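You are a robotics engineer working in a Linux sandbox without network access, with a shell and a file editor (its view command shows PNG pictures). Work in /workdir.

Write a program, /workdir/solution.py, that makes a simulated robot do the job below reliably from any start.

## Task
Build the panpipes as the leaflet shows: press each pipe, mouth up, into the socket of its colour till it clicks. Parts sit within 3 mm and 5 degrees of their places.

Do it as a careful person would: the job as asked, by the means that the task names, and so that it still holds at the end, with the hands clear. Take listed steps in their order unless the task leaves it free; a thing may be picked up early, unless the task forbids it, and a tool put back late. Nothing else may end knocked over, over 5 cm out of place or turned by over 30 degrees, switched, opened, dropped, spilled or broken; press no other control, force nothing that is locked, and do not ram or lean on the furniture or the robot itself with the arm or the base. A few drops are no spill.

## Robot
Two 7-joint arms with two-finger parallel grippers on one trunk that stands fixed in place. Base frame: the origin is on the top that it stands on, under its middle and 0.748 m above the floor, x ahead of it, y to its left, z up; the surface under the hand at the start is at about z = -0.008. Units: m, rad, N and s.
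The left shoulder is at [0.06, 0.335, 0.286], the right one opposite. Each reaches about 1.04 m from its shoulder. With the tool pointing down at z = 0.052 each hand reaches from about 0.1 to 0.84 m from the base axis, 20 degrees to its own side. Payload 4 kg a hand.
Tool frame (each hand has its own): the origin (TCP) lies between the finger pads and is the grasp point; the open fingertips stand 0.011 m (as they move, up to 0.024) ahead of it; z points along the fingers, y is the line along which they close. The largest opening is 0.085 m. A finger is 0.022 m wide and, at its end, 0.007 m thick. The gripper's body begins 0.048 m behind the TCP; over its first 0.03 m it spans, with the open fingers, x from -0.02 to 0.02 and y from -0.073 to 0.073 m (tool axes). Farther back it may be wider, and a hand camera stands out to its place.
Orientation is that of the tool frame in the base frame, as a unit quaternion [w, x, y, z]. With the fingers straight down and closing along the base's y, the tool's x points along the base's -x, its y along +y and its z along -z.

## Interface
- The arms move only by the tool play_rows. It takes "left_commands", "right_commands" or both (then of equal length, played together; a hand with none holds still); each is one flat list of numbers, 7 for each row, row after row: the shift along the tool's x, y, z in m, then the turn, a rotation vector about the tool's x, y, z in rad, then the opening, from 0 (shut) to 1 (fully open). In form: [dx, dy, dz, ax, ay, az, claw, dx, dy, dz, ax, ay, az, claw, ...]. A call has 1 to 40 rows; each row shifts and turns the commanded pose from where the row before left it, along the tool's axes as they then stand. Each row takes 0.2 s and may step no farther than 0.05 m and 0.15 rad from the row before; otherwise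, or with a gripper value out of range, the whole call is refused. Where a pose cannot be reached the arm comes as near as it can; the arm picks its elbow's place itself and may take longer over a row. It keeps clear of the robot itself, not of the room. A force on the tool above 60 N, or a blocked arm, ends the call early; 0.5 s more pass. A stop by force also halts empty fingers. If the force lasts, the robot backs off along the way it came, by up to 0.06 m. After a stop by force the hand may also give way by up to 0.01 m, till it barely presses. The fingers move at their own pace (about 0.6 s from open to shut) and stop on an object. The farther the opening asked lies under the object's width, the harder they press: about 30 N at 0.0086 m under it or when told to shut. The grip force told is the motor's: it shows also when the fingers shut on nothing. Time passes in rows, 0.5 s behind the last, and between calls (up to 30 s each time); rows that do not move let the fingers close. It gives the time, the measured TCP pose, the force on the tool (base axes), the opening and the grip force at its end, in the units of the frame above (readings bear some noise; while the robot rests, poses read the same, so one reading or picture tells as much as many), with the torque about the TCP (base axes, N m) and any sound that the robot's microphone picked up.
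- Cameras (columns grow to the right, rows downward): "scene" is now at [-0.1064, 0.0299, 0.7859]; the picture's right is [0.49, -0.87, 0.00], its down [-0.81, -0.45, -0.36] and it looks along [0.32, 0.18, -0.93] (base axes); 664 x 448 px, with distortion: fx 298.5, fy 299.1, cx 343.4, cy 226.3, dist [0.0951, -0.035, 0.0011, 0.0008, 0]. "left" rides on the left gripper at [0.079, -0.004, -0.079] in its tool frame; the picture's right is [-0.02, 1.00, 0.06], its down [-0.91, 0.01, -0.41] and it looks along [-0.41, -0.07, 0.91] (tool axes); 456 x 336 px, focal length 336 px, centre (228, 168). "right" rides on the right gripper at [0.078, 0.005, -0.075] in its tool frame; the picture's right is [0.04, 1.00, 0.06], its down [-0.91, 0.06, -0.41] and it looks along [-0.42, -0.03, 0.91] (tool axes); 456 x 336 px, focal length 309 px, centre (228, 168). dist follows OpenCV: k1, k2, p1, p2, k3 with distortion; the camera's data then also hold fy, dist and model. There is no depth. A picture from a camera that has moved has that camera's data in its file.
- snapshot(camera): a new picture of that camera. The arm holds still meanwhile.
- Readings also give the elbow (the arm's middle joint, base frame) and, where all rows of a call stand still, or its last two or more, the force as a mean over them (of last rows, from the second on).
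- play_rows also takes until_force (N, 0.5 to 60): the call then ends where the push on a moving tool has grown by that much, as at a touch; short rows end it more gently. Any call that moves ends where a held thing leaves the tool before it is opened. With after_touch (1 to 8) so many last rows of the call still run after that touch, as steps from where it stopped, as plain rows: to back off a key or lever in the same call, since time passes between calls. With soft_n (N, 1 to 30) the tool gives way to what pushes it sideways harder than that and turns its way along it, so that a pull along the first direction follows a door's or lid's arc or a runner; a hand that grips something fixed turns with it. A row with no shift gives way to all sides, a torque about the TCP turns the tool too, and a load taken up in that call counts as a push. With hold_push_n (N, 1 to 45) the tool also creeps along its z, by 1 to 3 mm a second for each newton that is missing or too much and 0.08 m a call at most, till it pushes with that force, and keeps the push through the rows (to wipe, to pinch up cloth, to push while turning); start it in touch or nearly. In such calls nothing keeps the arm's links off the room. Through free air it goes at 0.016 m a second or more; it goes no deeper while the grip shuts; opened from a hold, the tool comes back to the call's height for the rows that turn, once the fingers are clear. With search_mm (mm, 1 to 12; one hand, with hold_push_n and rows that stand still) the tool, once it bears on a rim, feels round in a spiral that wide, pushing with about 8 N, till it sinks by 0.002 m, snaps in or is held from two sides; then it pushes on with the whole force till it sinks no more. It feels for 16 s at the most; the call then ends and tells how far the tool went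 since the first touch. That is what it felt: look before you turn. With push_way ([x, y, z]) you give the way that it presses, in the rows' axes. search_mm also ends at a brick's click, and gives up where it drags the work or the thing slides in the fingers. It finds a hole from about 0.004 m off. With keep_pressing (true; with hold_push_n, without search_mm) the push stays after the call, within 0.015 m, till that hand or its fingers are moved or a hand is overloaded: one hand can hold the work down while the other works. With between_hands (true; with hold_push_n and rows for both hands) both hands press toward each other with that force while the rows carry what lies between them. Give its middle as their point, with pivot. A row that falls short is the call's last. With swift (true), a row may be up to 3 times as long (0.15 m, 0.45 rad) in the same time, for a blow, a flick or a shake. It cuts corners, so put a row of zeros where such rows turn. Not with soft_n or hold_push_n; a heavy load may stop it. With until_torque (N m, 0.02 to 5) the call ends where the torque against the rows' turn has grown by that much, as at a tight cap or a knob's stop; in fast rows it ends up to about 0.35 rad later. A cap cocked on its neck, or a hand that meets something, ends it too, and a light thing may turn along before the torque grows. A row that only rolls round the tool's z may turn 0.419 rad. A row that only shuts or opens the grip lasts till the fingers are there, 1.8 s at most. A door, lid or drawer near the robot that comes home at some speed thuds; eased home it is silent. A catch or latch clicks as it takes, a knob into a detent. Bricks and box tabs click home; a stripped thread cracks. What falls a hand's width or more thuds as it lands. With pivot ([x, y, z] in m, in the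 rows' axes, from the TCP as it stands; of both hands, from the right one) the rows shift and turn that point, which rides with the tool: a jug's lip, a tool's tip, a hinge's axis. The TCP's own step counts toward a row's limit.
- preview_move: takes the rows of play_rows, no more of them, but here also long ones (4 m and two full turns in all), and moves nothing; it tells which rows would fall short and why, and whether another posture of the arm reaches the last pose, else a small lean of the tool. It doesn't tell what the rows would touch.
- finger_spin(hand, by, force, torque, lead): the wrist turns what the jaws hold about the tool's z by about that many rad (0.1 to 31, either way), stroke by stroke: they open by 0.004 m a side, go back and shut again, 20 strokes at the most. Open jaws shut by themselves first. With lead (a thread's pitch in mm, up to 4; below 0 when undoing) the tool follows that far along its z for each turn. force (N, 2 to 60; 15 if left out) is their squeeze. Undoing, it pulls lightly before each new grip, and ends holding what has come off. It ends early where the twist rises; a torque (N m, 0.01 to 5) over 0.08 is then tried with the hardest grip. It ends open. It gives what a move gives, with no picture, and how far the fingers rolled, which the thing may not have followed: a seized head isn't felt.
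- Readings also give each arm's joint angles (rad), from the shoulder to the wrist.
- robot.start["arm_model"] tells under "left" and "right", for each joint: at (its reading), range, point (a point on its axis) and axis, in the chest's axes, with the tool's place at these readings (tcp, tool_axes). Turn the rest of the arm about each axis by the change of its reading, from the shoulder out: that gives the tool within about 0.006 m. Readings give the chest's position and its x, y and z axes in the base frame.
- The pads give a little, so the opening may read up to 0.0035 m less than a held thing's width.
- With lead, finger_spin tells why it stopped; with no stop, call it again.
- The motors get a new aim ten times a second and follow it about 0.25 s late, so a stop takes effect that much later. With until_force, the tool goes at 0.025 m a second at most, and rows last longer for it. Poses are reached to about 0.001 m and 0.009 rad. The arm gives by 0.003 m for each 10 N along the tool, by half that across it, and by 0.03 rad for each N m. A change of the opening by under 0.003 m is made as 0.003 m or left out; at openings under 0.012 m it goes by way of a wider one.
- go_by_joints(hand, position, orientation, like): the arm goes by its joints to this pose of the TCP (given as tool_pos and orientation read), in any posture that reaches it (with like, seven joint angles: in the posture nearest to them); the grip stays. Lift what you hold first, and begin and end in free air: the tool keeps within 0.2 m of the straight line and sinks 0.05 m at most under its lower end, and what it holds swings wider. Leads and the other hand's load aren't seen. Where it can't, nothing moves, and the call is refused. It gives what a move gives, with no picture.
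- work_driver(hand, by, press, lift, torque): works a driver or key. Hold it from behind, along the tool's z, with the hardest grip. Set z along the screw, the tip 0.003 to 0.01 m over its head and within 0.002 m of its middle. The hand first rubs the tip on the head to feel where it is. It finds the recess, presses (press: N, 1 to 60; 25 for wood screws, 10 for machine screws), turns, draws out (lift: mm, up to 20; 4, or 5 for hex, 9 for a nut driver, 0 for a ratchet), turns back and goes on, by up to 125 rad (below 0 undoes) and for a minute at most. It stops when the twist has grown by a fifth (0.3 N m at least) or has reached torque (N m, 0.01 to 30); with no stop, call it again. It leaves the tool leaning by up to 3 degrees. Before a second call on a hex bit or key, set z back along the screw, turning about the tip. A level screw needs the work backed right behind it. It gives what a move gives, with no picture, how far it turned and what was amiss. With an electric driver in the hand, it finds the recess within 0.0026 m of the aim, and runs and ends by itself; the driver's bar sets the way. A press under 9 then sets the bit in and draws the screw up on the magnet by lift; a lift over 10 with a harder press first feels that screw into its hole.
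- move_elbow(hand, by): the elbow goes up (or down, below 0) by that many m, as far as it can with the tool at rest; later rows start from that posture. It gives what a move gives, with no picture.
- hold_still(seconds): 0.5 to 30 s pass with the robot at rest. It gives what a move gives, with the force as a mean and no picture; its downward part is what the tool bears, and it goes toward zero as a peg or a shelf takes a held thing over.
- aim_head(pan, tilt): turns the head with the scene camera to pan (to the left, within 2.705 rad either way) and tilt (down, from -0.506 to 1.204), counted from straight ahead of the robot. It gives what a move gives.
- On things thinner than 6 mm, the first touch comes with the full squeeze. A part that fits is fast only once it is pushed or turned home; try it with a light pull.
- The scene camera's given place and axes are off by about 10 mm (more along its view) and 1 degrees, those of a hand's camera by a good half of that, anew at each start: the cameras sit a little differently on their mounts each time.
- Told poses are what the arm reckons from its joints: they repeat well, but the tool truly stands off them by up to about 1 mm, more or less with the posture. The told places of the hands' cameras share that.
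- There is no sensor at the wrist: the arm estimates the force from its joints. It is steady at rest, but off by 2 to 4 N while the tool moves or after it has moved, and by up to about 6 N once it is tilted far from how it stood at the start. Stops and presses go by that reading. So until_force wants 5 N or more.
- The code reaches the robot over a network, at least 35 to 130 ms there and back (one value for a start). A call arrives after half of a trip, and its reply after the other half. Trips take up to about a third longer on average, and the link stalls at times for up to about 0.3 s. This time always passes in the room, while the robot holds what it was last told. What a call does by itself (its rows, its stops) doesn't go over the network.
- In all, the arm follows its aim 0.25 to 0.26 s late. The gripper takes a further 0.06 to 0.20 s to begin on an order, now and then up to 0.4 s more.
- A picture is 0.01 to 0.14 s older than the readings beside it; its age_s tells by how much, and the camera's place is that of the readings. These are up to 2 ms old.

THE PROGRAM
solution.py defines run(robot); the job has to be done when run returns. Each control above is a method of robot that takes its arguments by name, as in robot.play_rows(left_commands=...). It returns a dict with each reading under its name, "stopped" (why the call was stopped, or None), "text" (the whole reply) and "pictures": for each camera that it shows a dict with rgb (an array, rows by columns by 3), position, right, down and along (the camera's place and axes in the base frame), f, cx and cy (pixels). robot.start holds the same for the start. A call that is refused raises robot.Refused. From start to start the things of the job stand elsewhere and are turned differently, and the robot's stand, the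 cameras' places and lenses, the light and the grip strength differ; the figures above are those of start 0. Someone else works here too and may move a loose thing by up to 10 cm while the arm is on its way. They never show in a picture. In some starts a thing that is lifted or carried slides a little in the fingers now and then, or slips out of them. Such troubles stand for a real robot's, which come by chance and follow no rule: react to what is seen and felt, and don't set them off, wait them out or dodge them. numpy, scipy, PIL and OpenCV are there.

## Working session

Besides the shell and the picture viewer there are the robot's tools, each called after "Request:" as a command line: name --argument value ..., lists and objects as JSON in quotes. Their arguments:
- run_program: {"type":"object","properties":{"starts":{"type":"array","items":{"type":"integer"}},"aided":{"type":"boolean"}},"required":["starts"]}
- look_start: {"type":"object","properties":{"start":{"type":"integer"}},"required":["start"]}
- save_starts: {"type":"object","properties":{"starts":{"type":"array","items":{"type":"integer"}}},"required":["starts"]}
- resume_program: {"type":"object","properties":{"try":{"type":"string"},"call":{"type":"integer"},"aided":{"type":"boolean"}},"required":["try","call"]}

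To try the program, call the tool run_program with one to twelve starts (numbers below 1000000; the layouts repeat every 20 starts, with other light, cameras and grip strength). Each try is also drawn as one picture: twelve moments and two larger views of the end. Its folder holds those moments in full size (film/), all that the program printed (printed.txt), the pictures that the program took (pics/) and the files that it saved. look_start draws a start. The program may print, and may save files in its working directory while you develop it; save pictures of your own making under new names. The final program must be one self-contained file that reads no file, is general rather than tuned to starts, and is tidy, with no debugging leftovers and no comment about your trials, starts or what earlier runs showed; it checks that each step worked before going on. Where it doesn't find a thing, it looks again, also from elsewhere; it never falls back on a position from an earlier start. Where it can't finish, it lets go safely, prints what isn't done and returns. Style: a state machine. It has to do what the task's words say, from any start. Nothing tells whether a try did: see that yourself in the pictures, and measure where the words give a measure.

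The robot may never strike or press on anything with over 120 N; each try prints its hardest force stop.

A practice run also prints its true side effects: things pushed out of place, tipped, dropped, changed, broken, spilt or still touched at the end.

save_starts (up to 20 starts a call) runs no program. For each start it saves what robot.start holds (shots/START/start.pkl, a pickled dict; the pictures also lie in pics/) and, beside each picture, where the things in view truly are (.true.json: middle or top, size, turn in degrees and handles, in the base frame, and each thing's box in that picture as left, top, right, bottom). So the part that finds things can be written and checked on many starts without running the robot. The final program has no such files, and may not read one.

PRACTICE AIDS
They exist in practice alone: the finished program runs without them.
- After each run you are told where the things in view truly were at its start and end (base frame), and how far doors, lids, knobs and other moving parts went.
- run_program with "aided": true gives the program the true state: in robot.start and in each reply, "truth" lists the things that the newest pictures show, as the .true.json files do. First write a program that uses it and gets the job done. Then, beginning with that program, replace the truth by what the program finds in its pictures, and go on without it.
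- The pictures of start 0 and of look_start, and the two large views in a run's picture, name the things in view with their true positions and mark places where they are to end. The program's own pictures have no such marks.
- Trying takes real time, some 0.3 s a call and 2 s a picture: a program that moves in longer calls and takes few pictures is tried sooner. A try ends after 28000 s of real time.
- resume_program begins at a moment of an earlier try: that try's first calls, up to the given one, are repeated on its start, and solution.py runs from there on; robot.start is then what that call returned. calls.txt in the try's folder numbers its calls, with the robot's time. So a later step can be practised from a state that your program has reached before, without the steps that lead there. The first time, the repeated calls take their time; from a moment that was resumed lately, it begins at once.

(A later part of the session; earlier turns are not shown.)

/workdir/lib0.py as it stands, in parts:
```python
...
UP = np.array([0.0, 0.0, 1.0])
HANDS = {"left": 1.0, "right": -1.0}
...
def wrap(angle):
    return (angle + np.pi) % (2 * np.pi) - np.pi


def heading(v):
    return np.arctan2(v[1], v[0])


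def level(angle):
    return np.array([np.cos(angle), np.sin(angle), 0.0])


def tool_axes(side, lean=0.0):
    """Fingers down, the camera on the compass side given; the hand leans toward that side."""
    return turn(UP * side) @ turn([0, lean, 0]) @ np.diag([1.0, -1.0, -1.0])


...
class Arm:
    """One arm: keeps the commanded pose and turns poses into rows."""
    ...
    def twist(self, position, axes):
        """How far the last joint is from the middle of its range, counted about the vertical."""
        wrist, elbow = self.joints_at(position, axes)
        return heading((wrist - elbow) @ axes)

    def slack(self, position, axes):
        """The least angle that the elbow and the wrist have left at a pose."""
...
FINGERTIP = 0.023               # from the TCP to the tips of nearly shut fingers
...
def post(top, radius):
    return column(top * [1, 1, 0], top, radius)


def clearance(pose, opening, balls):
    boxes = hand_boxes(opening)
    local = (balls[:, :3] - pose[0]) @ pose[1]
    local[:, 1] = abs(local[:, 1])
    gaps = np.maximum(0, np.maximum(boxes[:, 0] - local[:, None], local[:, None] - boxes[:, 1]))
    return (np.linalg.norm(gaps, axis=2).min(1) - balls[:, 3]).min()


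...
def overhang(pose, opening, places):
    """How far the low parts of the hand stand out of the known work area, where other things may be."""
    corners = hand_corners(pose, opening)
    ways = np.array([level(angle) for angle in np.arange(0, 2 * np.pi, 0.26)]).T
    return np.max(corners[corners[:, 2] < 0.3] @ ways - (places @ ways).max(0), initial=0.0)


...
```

```bash
cd /workdir && cat src/40_plan.py; cat src/dbg.py src/x_collect.py src/x_phys.py 2>/dev/null; cat t_plan.py src/t_plan.py 2>/dev/null; cat pr.sh mont.py
```

```text
# ---------------------------------------------------------------- room for the hand

FINGERTIP = 0.023               # from the TCP to the tips of nearly shut fingers
FINGER_HALF = 0.011


def hand_boxes(opening):
    """The hand as boxes in tool axes (low corner, high corner), mirrored in y."""
    gap = opening * 500
    return 0.001 * np.array([
        [[-11, gap, -14], [11, gap + 10, 24]],          # pad
        [[-19, gap, -48], [19, gap + 20, -14]],         # knuckle
        [[-9, gap, -40], [9, gap + 36, -16]],           # link
        [[-9, 30, -84], [9, 70, -40]],
        [[-22, 0, -70], [22, 36, -48]],                 # body
        [[-30, 0, -100], [30, 26, -70]],
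        [[-20, 0, -100], [20, 42, -70]],
        [[-37, 0, -330], [37, 19, -100]],               # wrist
        [[-30, 0, -330], [30, 30, -100]],
        [[-19, 0, -330], [19, 37, -100]],
        [[-57, 0, -122], [-28, 16, -80]],               # plug
        [[30, 0, -128], [100, 20, -92]],                # camera and its bracket
        [[60, 0, -115], [108, 22, -66]],
        [[30, 0, -166], [80, 48, -138]]])


def column(foot, top, radius):
    """A rod as a chain of balls (x, y, z, radius)."""
    inset = radius * 0.5 * unit(top - foot)
    centres = np.linspace(foot + inset, top - inset, int(1.3 * np.linalg.norm(top - foot) / radius) + 2)
    return np.column_stack([centres, np.full(len(centres), radius)])


def post(top, radius):
    return column(top * [1, 1, 0], top, radius)


def clearance(pose, opening, balls):
    boxes = hand_boxes(opening)
    local = (balls[:, :3] - pose[0]) @ pose[1]
    local[:, 1] = abs(local[:, 1])
    gaps = np.maximum(0, np.maximum(boxes[:, 0] - local[:, None], local[:, None] - boxes[:, 1]))
    return (np.linalg.norm(gaps, axis=2).min(1) - balls[:, 3]).min()


def hand_corners(pose, opening):
    boxes = hand_boxes(opening)
    local = np.concatenate([np.column_stack([boxes[:, i, 0], sign * boxes[:, 1, 1], boxes[:, k, 2]])
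                            for i, sign, k in itertools.product((0, 1), (-1, 1), (0, 1))])
    return pose[0] + local @ pose[1].T


def overhang(pose, opening, places):
    """How far the low parts of the hand stand out of the known work area, where other things may be."""
    corners = hand_corners(pose, opening)
    ways = np.array([level(angle) for angle in np.arange(0, 2 * np.pi, 0.26)]).T
    return np.max(corners[corners[:, 2] < 0.3] @ ways - (places @ ways).max(0), initial=0.0)


def grasp_pose(mouth, side, lean):
    """The pads take the pipe's upper end over as much of their length as the lean allows."""
    axes = tool_axes(side, lean)
    from_tip = np.interp(abs(lean), [0, 0.5], [0.018, 0.011])
    return mouth - UP * 0.018 - axes[:, 2] * (FINGERTIP - from_tip), axes


import pickle, time
class Tap:
    """Debug wrapper that logs every call."""
    def __init__(s, robot):
        s.robot=robot; s.start=robot.start; s.Refused=robot.Refused; s.log=[('start',{},robot.start)]; s.n=0; s.quiet=False; s.truth={}
        s.note(robot.start)
    def note(s,r):
        for t in r.get('truth',[]) or []: s.truth[t['name']]=t
    def __getattr__(s,name):
        f=getattr(s.robot,name)
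        def g(**k):
            s.n+=1
            try: r=f(**k)
            except s.Refused as e:
                print(' #',s.n,name,'REFUSED',e); raise
            s.log.append((name,k,r)); s.note(r)
            h=k.get('hand') or ('left' if 'left_commands' in k else 'right')
            opt={a:b for a,b in k.items() if 'commands' not in a and a not in('hand','position','orientation','like')}
            if name=='preview_move':
                if 'fall short' in r['text']: print(' #',s.n,'preview',r['text'])
            elif name=='snapshot': print(' #',s.n,'snap',k['camera'])
            else:
                extra=[l for l in r['text'].split('\n') if not l.startswith(('left_','right_','time_s','chest','head pan','left joints allow','right joints allow'))]
                print(' #',s.n,'%.1f'%r['time_s'],name[:4],h[0],r[h+'_tool_pos'],'F',r[h+'_force'],'T',r[h+'_ft_torque'],'w',r[h+'_grip_width'],r[h+'_grasp_force'],'q',np.round(r[h+'_joint angles'],2).tolist(),opt or '',extra or '')
            return r
        return g
    def save(s): pickle.dump(s.log,open('log.pkl','wb'))

def run(robot):
    robot=Tap(robot)
    try: go(robot)
    finally: robot.save()
def go(robot):
    arms={h:Arm(robot,h) for h in HANDS}
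    sh=np.array(robot.truth['panpipe shoe']['centre'])+[0,0,0.012]
    for a in arms.values(): a.park()
    for h,s in HANDS.items():
        a=arms[h]
        p,R=Arm(robot,h).pose; P=robot.start['pictures'][h]
        cam=(P['position']-p)@R; along=P['along']@R
        R=tool_axes(-s*np.pi/2)
        for x,y in ((0.29,0.12),(0.21,0.02),(0.30,-0.08),(0.22,-0.2)):
            a.travel(np.array([x,y*s,0.42])-R@cam,R,0.33); robot.snapshot(camera=h)
        az=heading(sh-a.shoulder)
        for tw,lean in ((0,-0.2),(-1.1,-0.6),(-2.2,0),(-1.0,0.1),(0.9,0),(1.3,-0.6),(2.3,-0.1)):
            R=tool_axes(az+s*tw,lean); p=sh-R@(cam+0.24*along)
            print(h,tw,lean,p.round(3),'slack',round(a.slack(p,R),2),'twist',round(a.twist(p,R),2))
            if a.slack(p,R)<0.05 or not a.reaches(a.sweep(a.aim,(p,R))): continue
            a.travel(p,R,0.24); robot.snapshot(camera=h)
        a.park()

def run(robot):
    robot=Tap(robot)
    try: go(robot)
    finally: robot.save()
NAMES='purple blue teal green yellow orange red'.split()
def go(robot):
    arms={h:Arm(robot,h) for h in HANDS}
    T=dict(robot.truth);sh=T['panpipe shoe'];L=T['red banded pipe']['size'][2];u=level(np.radians(sh['yaw']))
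    S=[np.array([*sh['centre'][:2],sh['foot_top_z'][1]])+u*a*L-UP*b*L for a,b in zip([0.382,0.268,0.149,0.026,-0.101,-0.234,-0.371],[0,.06,.128,.205,.247,.34,.444])]
    for a in arms.values(): a.park()
    a=arms['right']
    def tr(n):
        robot.snapshot(camera='right'); t=robot.truth[n+' banded pipe']; print('TRUTH',n,t['centre'],t['tilt'],t['foot_top_z'],robot.truth['panpipe shoe']['centre'])
    for k,offs in ((2,[(3,0),(2,0),(0,3),(0,2)]),(4,[]),(5,[(-3,0),(-2,0),(3,0),(2,0),(0,3),(0,2)])):
        n=NAMES[k];t=T[n+' banded pipe'];top=np.array([*t['centre'][:2],t['foot_top_z'][1]]);ln=t['size'][2]
        print('=====',n,'socket',S[k].round(4),'len',ln)
        R=tool_axes(heading(u)+np.pi/2+0.5)
        a.opening=0.035
        a.travel(top+UP*0.04,R,0.27); a.follow([(top-UP*0.005,R)],step=0.015)
        a.grip(0); tr(n)
        a.follow([(top+UP*0.04,R)],step=0.015)
        R=tool_axes(heading(-u)); e=S[k]+UP*(ln-0.005)
        print('entry z',e[2])
        a.travel(e+UP*0.006,R,0.22+ln); tr(n)
        for o in offs:
            o=np.array([*o,0])*1e-3
            a.follow([(e+o+UP*0.006,R)])
            a.play(a.rows([(e+o-UP*0.008,R)],step=0.002),until_force=6); print('OFFSET',o,'depth',round((e[2]-a.pose[0][2])*1e3,1))
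            a.follow([(e+o+UP*0.006,R)],step=0.005)
        if offs: tr(n)
        a.follow([(e+UP*0.006,R)])
        a.play(a.rows([(e-UP*0.035,R)],step=0.002),until_force=6);print('depth',round((e[2]-a.pose[0][2])*1e3,1)); tr(n)
        if k==2:
            for i in range(9):
                a.play(a.rows([(a.aim[0]-UP*0.0015,a.aim[1])]))
                if a.read('force')[2]>40: break
        elif k==4:
            a.play(a.rows([a.aim]*10),hold_push_n=30)
        else:
            a.play(a.rows([(a.aim[0]-UP*0.02,R)],step=0.002),until_force=25)
        tr(n)
        a.follow([(a.pose[0]+UP*0.0005,a.aim[1])])
        a.grip(0.035); a.rise(0.27); tr(n)
    a.park()
    l=arms['left']; l.opening=0.035
    l.travel(np.array([0.33,0.10,0.42]),tool_axes(0),0.42)
    a.repose(np.array([0.30,-0.16,0.50]),np.array([[0,0,1.],[1,0,0],[0,1,0]]).T)
    robot.snapshot(camera='right')
    l.travel(np.array([0.33,0.10,0.32]),tool_axes(0),0.32);robot.snapshot(camera='right')
import pickle,json,time
from lib0 import *
class R: pass
NAMES='purple blue teal green yellow orange red'.split()
def short(x,w): return max(0,1-x/w)**2
for s in range(14):
    r=R(); r.start=pickle.load(open(f'shots/{s}/start.pkl','rb'))
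    arms={h:Arm(r,h) for h in HANDS}
    T={t['name']:t for t in json.load(open(f'shots/{s}/pics/000_scene.true.json'))['things']}
    sh=T['panpipe shoe'];L=T['red banded pipe']['size'][2];u=level(np.radians(sh['yaw']))
    S=[np.array([*sh['centre'][:2],sh['foot_top_z'][1]])+u*a*L-UP*b*L for a,b in zip([0.382,0.268,0.149,0.026,-0.101,-0.234,-0.371],[0,.06,.128,.205,.247,.34,.444])]
    M=[np.array([*T[n+' banded pipe']['centre'][:2],T[n+' banded pipe']['foot_top_z'][1]]) for n in NAMES]
    places=np.array(S+M+[[0,0,0]])
    out=[]
    for k in range(7):
        balls=np.vstack([post(M[j],T[NAMES[j]+' banded pipe']['size'][0]/2) for j in range(k+1,7)]+[post(np.array([-0.01,0,0.2]),0.055),post(np.array([-0.03,0,0.8]),0.04)]+[post(a.shoulder+UP*0.03,0.055) for a in arms.values()])
        res=[]
        for h,a in arms.items():
            best=None
            for side in np.radians(np.arange(0,360,10)):
                for lean in np.radians(np.arange(-45,46,7.5)):
                    g=grasp_pose(M[k],side,lean); sl=a.slack(*g)
                    if sl<0.06: continue
                    c=clearance(g,0.032,balls)
                    if c<0.003: continue
                    o=overhang(g,0.032,places); tw=a.twist(*g)
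                    cost=2*abs(lean)+3*short(c,0.015)+2*short(sl,0.2)+40*max(0,o-0.06)+0.1*tw**2
                    if best is None or cost<best[0]: best=(cost,h[0],np.degrees(lean),np.degrees(wrap(side)),c*1e3,sl,o*1e3,tw)
            if best: res.append(best)
        own='l' if M[k][1]>sh['centre'][1] else 'r'
        o=[b for b in res if b[1]==own]
        if not o or o[0][0]>0.8: print(s,NAMES[k],' | '.join('%.2f %s lean %.0f side %.0f c %.0f sl %.2f o %.0f tw %.1f'%b for b in sorted(res,key=lambda b:b[1]!=own)))
#!/bin/bash
# compact view of a printed log
sed -e 's/ q \[[^]]*\]//' -e "s/(right hand): the force on the tool changed by as much as was asked/FORCE/;s/(left hand): the force on the tool changed by as much as was asked/FORCE/;s/; the commanded pose now lies on the row's line, as far along as the tool got/ online/" "$1/printed.txt"
import sys,cv2,numpy as np
# usage: mont.py out cols scale files...
out,cols,sc=sys.argv[1],int(sys.argv[2]),float(sys.argv[3])
ims=[cv2.imread(f) for f in sys.argv[4:]]
ims=[cv2.resize(i,None,fx=sc,fy=sc,interpolation=cv2.INTER_CUBIC) for i in ims]
h=max(i.shape[0] for i in ims);w=max(i.shape[1] for i in ims)
rows=-(-len(ims)//cols)
M=np.zeros((h*rows,w*cols,3),np.uint8)
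for k,(i,f) in enumerate(zip(ims,sys.argv[4:])):
    cv2.putText(i,f.split('/')[-1],(5,15),0,0.5,(0,255,255),1)
    M[k//cols*h:k//cols*h+i.shape[0],k%cols*w:k%cols*w+i.shape[1]]=i
cv2.imwrite(out,M)
```

View /workdir/start0/pics/000_scene.png

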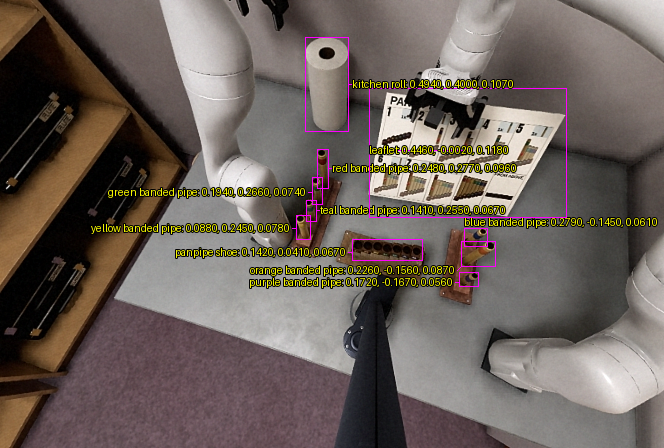

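```bash
cd /workdir && cat src/x_phys2.py; ls runs/009_start1 runs/009_start1/* runs/007_start0/pics; ./pr.sh runs/009_start1 | head -120; cat t_chart.py; ls pics
```

```text
def run(robot):
    robot=Tap(robot)
    a=Arm(robot,'right');a.opening=0
    def tr(n):
        robot.snapshot(camera='right'); t=robot.truth[n+' banded pipe']; print('TRUTH',n,t['centre'],t['tilt'],t['foot_top_z'],robot.truth['panpipe shoe']['centre'])
    for i in range(14):
        a.play([[0,0,0.0012,0,0,0,0]])
        if a.read('force')[2]>50: break
    tr('teal')
    robot.save()
runs/009_start1/calls.txt
runs/009_start1/film.png
runs/009_start1/log.pkl
runs/009_start1/printed.txt
runs/009_start1/solution.py

runs/007_start0/pics:
000_left.json
000_left.png
000_right.json
000_right.png
000_scene.json
000_scene.png
009_left.json
009_left.png
012_left.json
012_left.png
016_left.json
016_left.png
019_left.json
019_left.png
024_left.json
024_left.png
028_left.json
028_left.png
033_left.json
033_left.png
037_left.json
037_left.png
042_left.json
042_left.png
047_left.json
047_left.png
054_right.json
054_right.png
058_right.json
058_right.png
061_right.json
061_right.png
064_right.json
064_right.png
069_right.json
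069_right.png
073_right.json
073_right.png
078_right.json
078_right.png
082_right.json
082_right.png
087_right.json
087_right.png
092_right.json
092_right.png

runs/009_start1:
calls.txt
film
film.png
log.pkl
pics
printed.txt
solution.py

runs/009_start1/film:
00_0s.png
01_6s.png
02_12s.png
03_18s.png
04_23s.png
05_30s.png
06_30s.png
07_35s.png
08_43s.png
09_48s.png
10_54s.png
11_55s.png

runs/009_start1/pics:
055_right.json
055_right.png
 # 1 50.5 play r [0.2271, -0.0031, 0.1809] F [-0.7, -5.8, 33.3] T [-0.58, 0.24, -0.05] w 0.0159 58.0  
 # 2 51.4 play r [0.2269, -0.0032, 0.1808] F [-0.1, -5.1, 35.2] T [-0.67, 0.2, -0.03] w 0.0159 58.5  
 # 3 52.1 play r [0.2272, -0.0032, 0.1808] F [-1.4, -5.8, 40.3] T [-0.68, 0.36, -0.03] w 0.0159 58.4  
 # 4 52.9 play r [0.2272, -0.0032, 0.1799] F [0.3, -6.3, 42.0] T [-0.74, 0.29, 0.12] w 0.0159 59.3  ['heard: snap']
 # 5 53.7 play r [0.2271, -0.0029, 0.1799] F [0.9, -7.7, 44.2] T [-0.77, 0.33, 0.11] w 0.0159 59.0  
 # 6 54.5 play r [0.2272, -0.0031, 0.1799] F [0.5, -7.1, 46.1] T [-0.8, 0.36, 0.13] w 0.0159 58.1  
 # 7 55.2 play r [0.2271, -0.003, 0.1799] F [0.2, -7.8, 50.4] T [-0.82, 0.38, 0.13] w 0.0159 58.8  
 # 8 snap right
TRUTH teal [0.227, -0.004, 0.13] 0 [0.074, 0.186] [0.223, 0.02, 0.065]
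import pickle,sys,time
from lib0 import *
np.set_printoptions(suppress=True,linewidth=200)
View.find_rings=lambda s:s.rings
for d in sys.argv[1:]:
    log=pickle.load(open(d+'/log.pkl','rb'));T={t['name']:t for t in log[0][2]['truth']}
    V=pickle.load(open(d+'/V.pkl','rb'));c=Chart();t=time.time();o=[]
    for v in V:
        c.add(v);o.append('%d/%.1f'%(len(c.marks),c.doubt[v.hand]*1e3))
    print(d,' '.join(o),'t',round(time.time()-t,1))
    for h in HANDS: print(h,(c.mounts[h]*1e3).round(1))
    sh=T['panpipe shoe'];u=level(np.radians(sh['yaw']));L=T['red banded pipe']['size'][2]
    for m in sorted(c.marks,key=lambda m:m.at[1]):
        S=c.sightings(m);e=np.array([v.project(m.at,c.mounts[v.hand])-g['pixel'] for v,g in S])
        n=min([n for n in T if 'banded' in n],key=lambda n:np.linalg.norm(m.at[:2]-T[n]['centre'][:2]))
        dd=m.at-[*T[n]['centre'][:2],T[n]['foot_top_z'][1]]
        if np.linalg.norm(dd)<.02: s=f"{n[:6]} err {(dd*1e3).round(1)} r/R {2*m.radius/T[n]['size'][0]:.2f}"
        else:
            q=m.at-sh['centre'];s=f"along/L {q@u/L:.3f} across {np.cross(u,q)[2]*1e3:.1f} belowtop/L {(sh['foot_top_z'][1]-m.at[2])/L:.3f} r/L {m.radius/L:.4f}"
        print('  ',(m.at*1e3).round(1),'r %.1f n %d rms %.2f'%(m.radius*1e3,len(S),np.sqrt((e**2).mean())),np.median([g['rim'] for v,g in S],0).round(),s)
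```

```bash
cd /workdir && python mont.py /tmp/m.png 4 1.0 runs/007_start0/pics/0{09,12,16,19,24,28,33,37,42,47}_left.png runs/007_start0/pics/0{54,58}_right.png; ls runs/008_start1/pics; python mont.py /tmp/m2.png 4 1.0 $(ls runs/008_start1/pics/*right.png | head -12)
```

```text
000_left.json
000_left.png
000_right.json
000_right.png
000_scene.json
000_scene.png
011_right.json
011_right.png
016_right.json
016_right.png
031_right.json
031_right.png
035_right.json
035_right.png
046_right.json
046_right.png
050_right.json
050_right.png
057_right.json
057_right.png
062_right.json
062_right.png
065_right.json
065_right.png
068_right.json
068_right.png
```

View /tmp/m.png

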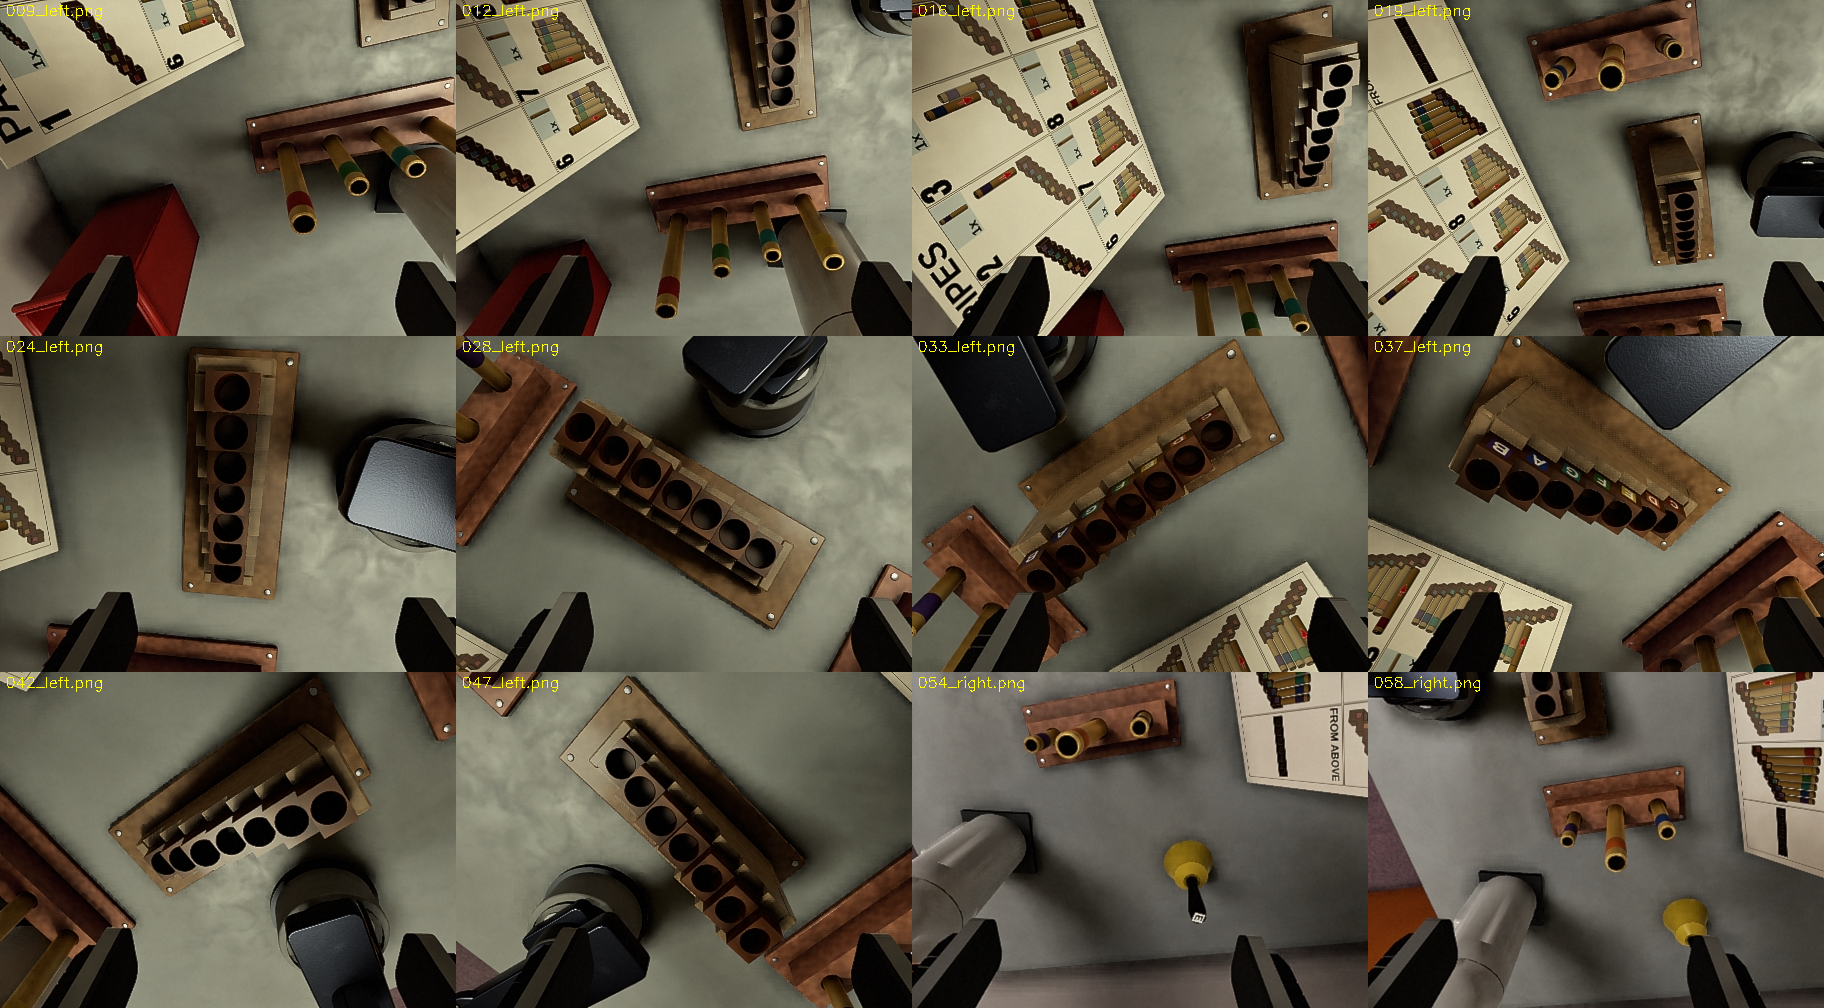

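View /tmp/m2.png

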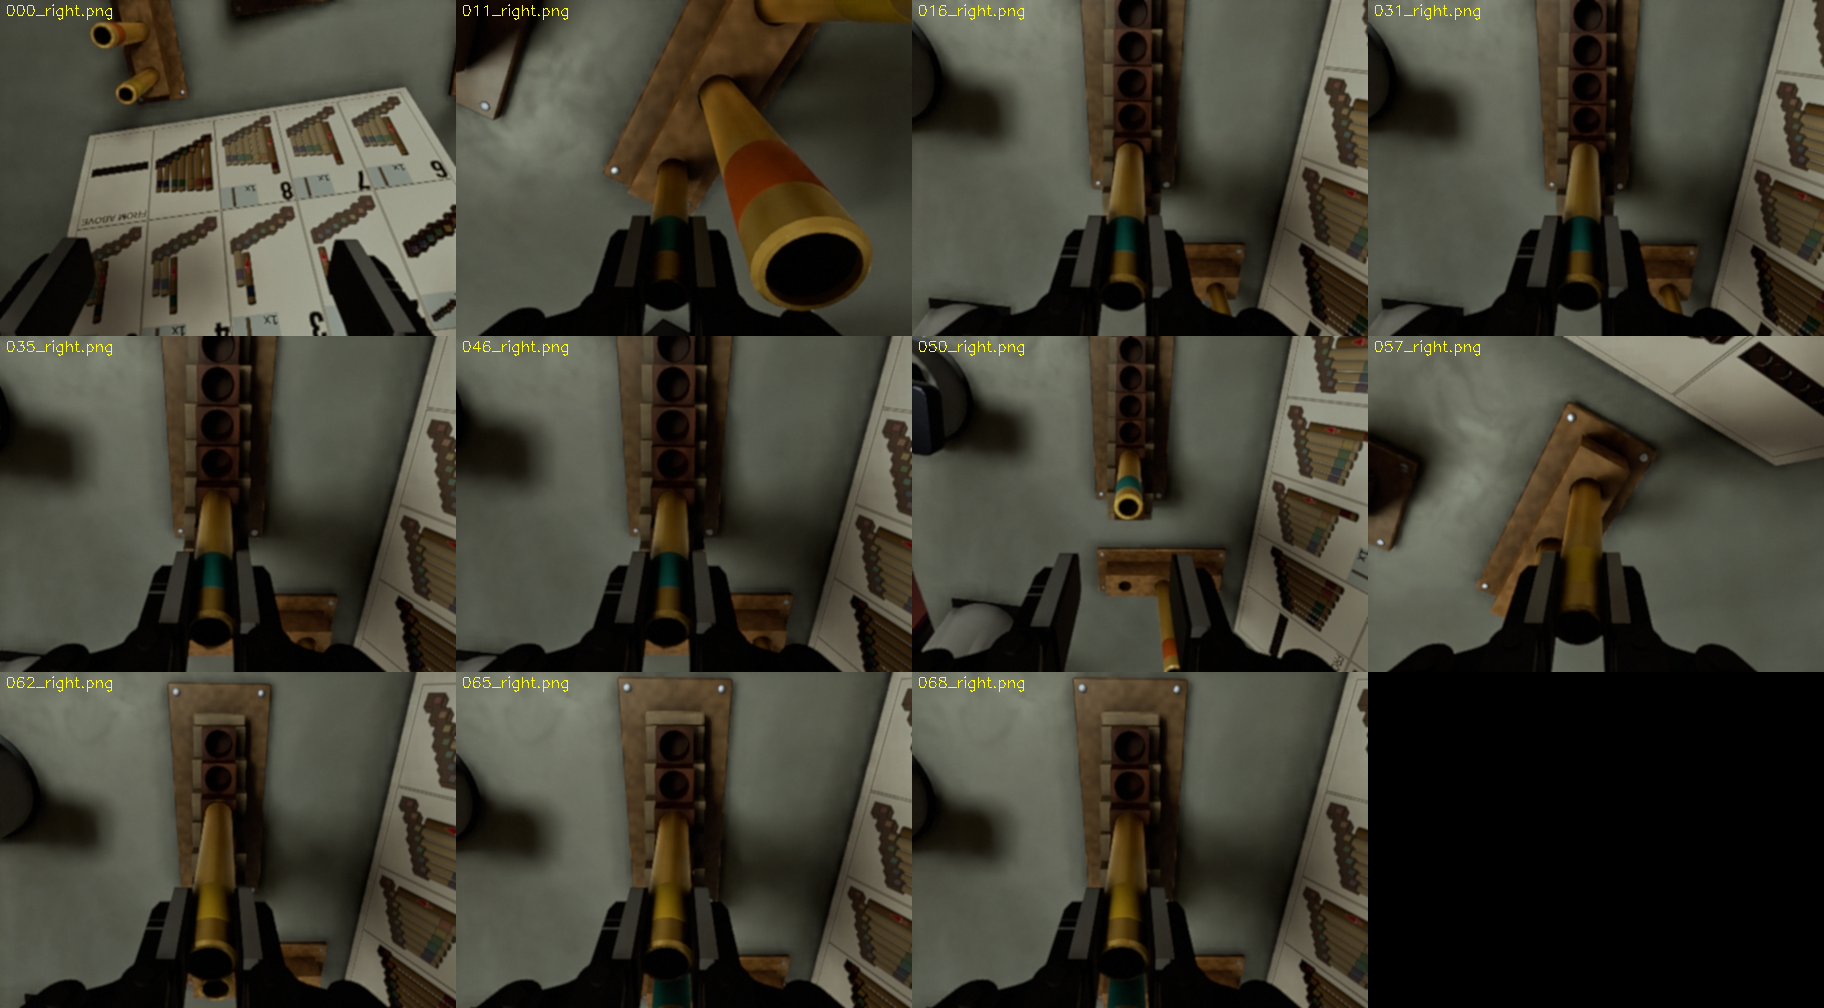

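```bash
cd /workdir && ./pr.sh runs/008_start1 | grep -E "TRUTH|depth|=====" ; python - <<'E'
import pickle
s=pickle.load(open('shots/0/start.pkl','rb'))
print(s['arm_model']['left']['range']); print(s.keys()); print(s['pictures']['left'].keys()); print(s['text'])
l=pickle.load(open('runs/009_start1/log.pkl','rb'))
print(l[4][2].keys()); print(l[4][2]['text'])
E
```

```text
===== teal socket [ 0.2268 -0.004   0.0941] len 0.112
TRUTH teal [0.252, -0.188, 0.065] 0 [0.009, 0.121] [0.223, 0.02, 0.065]
TRUTH teal [0.226, -0.004, 0.156] 0 [0.1, 0.212] [0.223, 0.02, 0.065]
OFFSET [0.003 0.    0.   ] depth 1.0
OFFSET [0.002 0.    0.   ] depth 8.2
OFFSET [0.    0.003 0.   ] depth 0.4
OFFSET [0.    0.002 0.   ] depth 0.7
TRUTH teal [0.226, -0.002, 0.157] 1 [0.101, 0.213] [0.224, 0.02, 0.065]
depth 19.8
TRUTH teal [0.227, -0.004, 0.131] 0 [0.075, 0.187] [0.223, 0.02, 0.065]
TRUTH teal [0.227, -0.004, 0.131] 0 [0.075, 0.187] [0.223, 0.02, 0.065]
TRUTH teal [0.227, -0.004, 0.131] 0 [0.075, 0.187] [0.223, 0.02, 0.065]
===== yellow socket [0.2204 0.0363 0.0747] len 0.131
TRUTH yellow [0.348, -0.172, 0.075] 0 [0.009, 0.141] [0.223, 0.02, 0.065]
TRUTH yellow [0.22, 0.038, 0.146] 1 [0.08, 0.212] [0.223, 0.02, 0.065]
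depth 19.3
TRUTH yellow [0.22, 0.037, 0.121] 1 [0.055, 0.187] [0.223, 0.02, 0.065]
TRUTH yellow [0.22, 0.037, 0.121] 1 [0.055, 0.187] [0.223, 0.02, 0.065]
[[-3.05433, 3.05433], [-2.19911, 2.19911], [-3.05433, 3.05433], [0.03491, 2.53073], [-3.05433, 3.05433], [-2.04204, 2.04204], [-3.05433, 3.05433]]
dict_keys(['stopped', 'text', 'time_s', 'left_tool_pos', 'left_orientation', 'left_force', 'left_ft_torque', 'left_grip_width', 'left_grasp_force', 'left_joint angles', 'left_elbow', 'right_tool_pos', 'right_orientation', 'right_force', 'right_ft_torque', 'right_grip_width', 'right_grasp_force', 'right_joint angles', 'right_elbow', 'chest position', 'chest axes', 'head pan, tilt', 'pictures', 'arm_model'])
dict_keys(['position', 'right', 'down', 'along', 'f', 'cx', 'cy', 'age_s', 'rgb'])
time_s: 0.0
left_tool_pos: [0.4256, 0.5283, 0.3091]
left_orientation: [0.0, 0.0, 1.0, 0.0]
left_force: [0.0, 0.0, 0.0]
left_ft_torque: [0.0, 0.0, 0.0]
left_grip_width: 0.0851
left_grasp_force: 0.1
left_joint angles: [-0.01, 0.293, 0.66, 1.559, -0.183, 1.354, -2.45]
left_elbow: [0.1851, 0.338, 0.6878]
right_tool_pos: [0.3703, 0.0655, 0.2778]
right_orientation: [0.0, 0.0, 1.0, 0.0]
right_force: [0.0, 0.0, 0.0]
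right_ft_torque: [0.0, 0.0, 0.0]
right_grip_width: 0.0851
right_grasp_force: 0.0
right_joint angles: [0.904, 0.485, 0.003, 1.312, -0.003, 1.344, 2.241]
right_elbow: [0.1859, -0.179, 0.6579]
chest position: [0.0, 0.0001, 0.2858]
chest axes: [[1.0, 0.0, 0.0], [0.0, 1.0, 0.0], [0.0, 0.0, 1.0]]
head pan, tilt: [0.508, 1.201]
dict_keys(['stopped', 'text', 'time_s', 'left_tool_pos', 'left_orientation', 'left_force', 'left_ft_torque', 'left_grip_width', 'left_grasp_force', 'left_joint angles', 'left_elbow', 'right_tool_pos', 'right_orientation', 'right_force', 'right_ft_torque', 'right_grip_width', 'right_grasp_force', 'right_joint angles', 'right_elbow', "right joints allow a turn about the tool's z of", 'chest position', 'chest axes', 'head pan, tilt', 'heard', 'truth', 'pictures'])
time_s: 52.9
left_tool_pos: [0.3399, 0.3199, 0.4454]
left_orientation: [0.0, 0.92, -0.392, 0.001]
left_force: [0.0, 0.6, -0.7]
left_ft_torque: [-0.04, -0.04, -0.06]
left_grip_width: 0.0853
left_grasp_force: 0.0
left_joint angles: [-0.054, -0.072, -0.077, 1.484, -0.005, 1.728, 0.78]
left_elbow: [0.029, 0.3341, 0.7049]
right_tool_pos: [0.2272, -0.0032, 0.1799]
right_orientation: [0.003, 0.647, 0.763, 0.001]
right_force: [0.3, -6.3, 42.0]
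right_ft_torque: [-0.74, 0.29, 0.12]
right_grip_width: 0.0159
right_grasp_force: 59.3
right_joint angles: [0.621, 0.368, -0.625, 1.941, 0.276, 0.918, 0.353]
right_elbow: [0.1839, -0.2489, 0.68]
right joints allow a turn about the tool's z of: [4.538, -3.665]
chest position: [-0.0002, 0.0, 0.2857]
chest axes: [[1.0, 0.0, 0.0003], [0.0, 1.0, 0.0], [-0.0003, 0.0, 1.0]]
head pan, tilt: [0.072, 1.073]
heard: snap
```

```bash
cd /workdir && cat > t_plan2.py <<'E'
import pickle,json,time
from lib0 import *
class R: pass
NAMES='purple blue teal green yellow orange red'.split()
def short(x,w): return max(0,1-x/w)**2
def grasp_pose(mouth, side, lean):
    axes = tool_axes(side, lean)
    from_tip = np.interp(abs(lean), [0, 0.3], [0.014, 0.007])
    return mouth - UP * 0.018 - axes[:, 2] * (FINGERTIP - from_tip), axes
for s in range(14):
    r=R(); r.start=pickle.load(open(f'shots/{s}/start.pkl','rb'))
    arms={h:Arm(r,h) for h in HANDS}
    T={t['name']:t for t in json.load(open(f'shots/{s}/pics/000_scene.true.json'))['things']}
    sh=T['panpipe shoe'];L=T['red banded pipe']['size'][2];u=level(np.radians(sh['yaw']))
    S=[np.array([*sh['centre'][:2],sh['foot_top_z'][1]])+u*a*L-UP*b*L for a,b in zip([0.382,0.268,0.149,0.026,-0.101,-0.234,-0.371],[0,.06,.128,.205,.247,.34,.444])]
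    M=[np.array([*T[n+' banded pipe']['centre'][:2],T[n+' banded pipe']['foot_top_z'][1]]) for n in NAMES]
    D=[T[n+' banded pipe']['size'][0] for n in NAMES]
    E=[S[k]+UP*(T[n+' banded pipe']['size'][2]-0.125*L) for k,n in enumerate(NAMES)]
    places=np.array(S+M+[[0,0,0]])
    for k in range(7):
        balls=np.vstack([post(M[j],D[j]/2) for j in range(k+1,7)]+[post(E[j],D[j]/2) for j in range(k)]+[post(np.array([-0.01,0,0.2]),0.055),post(np.array([-0.03,0,0.8]),0.04)]+[post(a.shoulder+UP*0.03,0.055) for a in arms.values()])
        res=[]
        for h,a in arms.items():
            for lean in np.radians(np.arange(-45,46,7.5)):
                best=None
                for side in np.radians(np.arange(0,360,10)):
                    g=grasp_pose(M[k],side,lean); sl=a.slack(*g)
                    if sl<0.06: continue
                    c=clearance(g,0.032,balls)
                    if c<0.003: continue
                    o=overhang(g,0.032,places); tw=a.twist(*g)
                    cost=2*abs(lean)+3*short(c,0.015)+2*short(sl,0.2)+40*max(0,o-0.06)+0.1*tw**2
                    if best is None or cost<best[0]: best=(cost,h[0],np.degrees(lean),np.degrees(wrap(side)),c*1e3,sl,o*1e3,tw)
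                if not best: continue
                b2=None
                for side in heading(u)+np.radians([-20,-10,0,10,20,160,170,180,190,200]):
                  for up in (0,0.012):
                    g=grasp_pose(E[k]+UP*up,side,lean); sl=a.slack(*g)
                    if sl<0.06: continue
                    c=clearance(g,D[k],balls)
                    if c<0.0015: continue
                    tw=a.twist(*g)
                    cost=2*short(c,0.004)+2*short(sl,0.2)+0.05*tw**2+up*200
                    if b2 is None or cost<b2[0]: b2=(cost,np.degrees(wrap(side-heading(u))),up*1e3,c*1e3,sl,tw)
                if b2: res.append((best[0]+b2[0],)+best+b2)
        res.sort()
        if not res: print(s,NAMES[k],'NONE'); continue
        b=res[0]
        if b[0]>0.7: print(s,NAMES[k],'own' if (M[k][1]>sh['centre'][1])==(b[2]=='l') else 'OPP','%.2f = %.2f %s lean %.0f side %.0f c %.0f sl %.2f o %.0f tw %.1f || %.2f side %.0f up %.0f c %.1f sl %.2f tw %.1f'%b)
E
time python t_plan2.py
```

```text
0 purple own 1.08 = 1.08 r lean 30 side 130 c 15 sl 0.18 o 60 tw 0.3 || 0.00 side 160 up 0 c 62.1 sl 0.55 tw 0.1
0 blue own 1.05 = 1.04 r lean 0 side 150 c 8 sl 0.23 o 59 tw 1.9 || 0.01 side -180 up 0 c 4.9 sl 0.51 tw 0.5
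0 teal OPP 0.97 = 0.96 r lean 7 side -20 c 9 sl 0.84 o 56 tw -1.6 || 0.01 side -180 up 0 c 4.4 sl 0.68 tw 0.4
0 yellow OPP 1.14 = 1.14 r lean 22 side -50 c 15 sl 0.52 o 23 tw -1.9 || 0.00 side -180 up 0 c 4.8 sl 0.58 tw 0.3
2 purple OPP 0.97 = 0.97 l lean -15 side -50 c 16 sl 0.38 o 70 tw 0.8 || 0.00 side 20 up 0 c 105.3 sl 0.40 tw -0.2
3 purple OPP 1.06 = 1.05 l lean -22 side -60 c 18 sl 0.20 o 65 tw 0.8 || 0.01 side 20 up 0 c 114.2 sl 0.28 tw -0.4
5 purple OPP 1.08 = 1.08 l lean -15 side -30 c 14 sl 0.50 o 71 tw 1.1 || 0.00 side 10 up 0 c 122.5 sl 0.43 tw -0.0
5 teal OPP 0.73 = 0.71 r lean 0 side -180 c 11 sl 0.79 o 63 tw 1.9 || 0.02 side -180 up 0 c 5.0 sl 0.52 tw 0.6
7 purple own 0.83 = 0.83 r lean 15 side 130 c 13 sl 0.18 o 65 tw 0.8 || 0.00 side 160 up 0 c 118.3 sl 0.76 tw 0.1
7 blue OPP 1.21 = 1.17 r lean 15 side -170 c 13 sl 0.68 o 65 tw 1.9 || 0.04 side -180 up 0 c 3.4 sl 0.76 tw 0.4
8 purple own 0.87 = 0.87 r lean 15 side 130 c 14 sl 0.16 o 65 tw 0.7 || 0.00 side 160 up 0 c 124.2 sl 0.81 tw 0.0
9 purple OPP 1.10 = 1.10 l lean -15 side -30 c 15 sl 0.41 o 72 tw 1.0 || 0.00 side 10 up 0 c 127.1 sl 0.33 tw -0.1
9 blue OPP 0.93 = 0.86 l lean 0 side -150 c 11 sl 0.80 o 70 tw -1.6 || 0.07 side 0 up 0 c 3.2 sl 0.61 tw -0.2
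10 purple OPP 1.28 = 1.27 l lean -22 side -60 c 11 sl 0.20 o 65 tw 0.7 || 0.01 side 20 up 0 c 125.1 sl 0.24 tw -0.4
11 purple OPP 0.95 = 0.95 l lean -15 side -40 c 15 sl 0.31 o 69 tw 0.9 || 0.00 side 20 up 0 c 126.2 sl 0.33 tw -0.1
12 purple OPP 1.33 = 1.33 l lean -22 side -60 c 15 sl 0.22 o 71 tw 1.0 || 0.00 side 10 up 0 c 50.2 sl 0.23 tw -0.1
13 purple own 0.70 = 0.70 r lean 15 side 140 c 13 sl 0.28 o 62 tw 0.8 || 0.00 side 160 up 0 c 114.9 sl 0.73 tw 0.1
13 teal OPP 1.31 = 1.12 r lean 15 side 0 c 11 sl 0.22 o 66 tw -1.3 || 0.19 side -180 up 0 c 2.8 sl 0.69 tw 0.3
real	0m28.844s
user	0m28.760s
sys	0m0.073s
```

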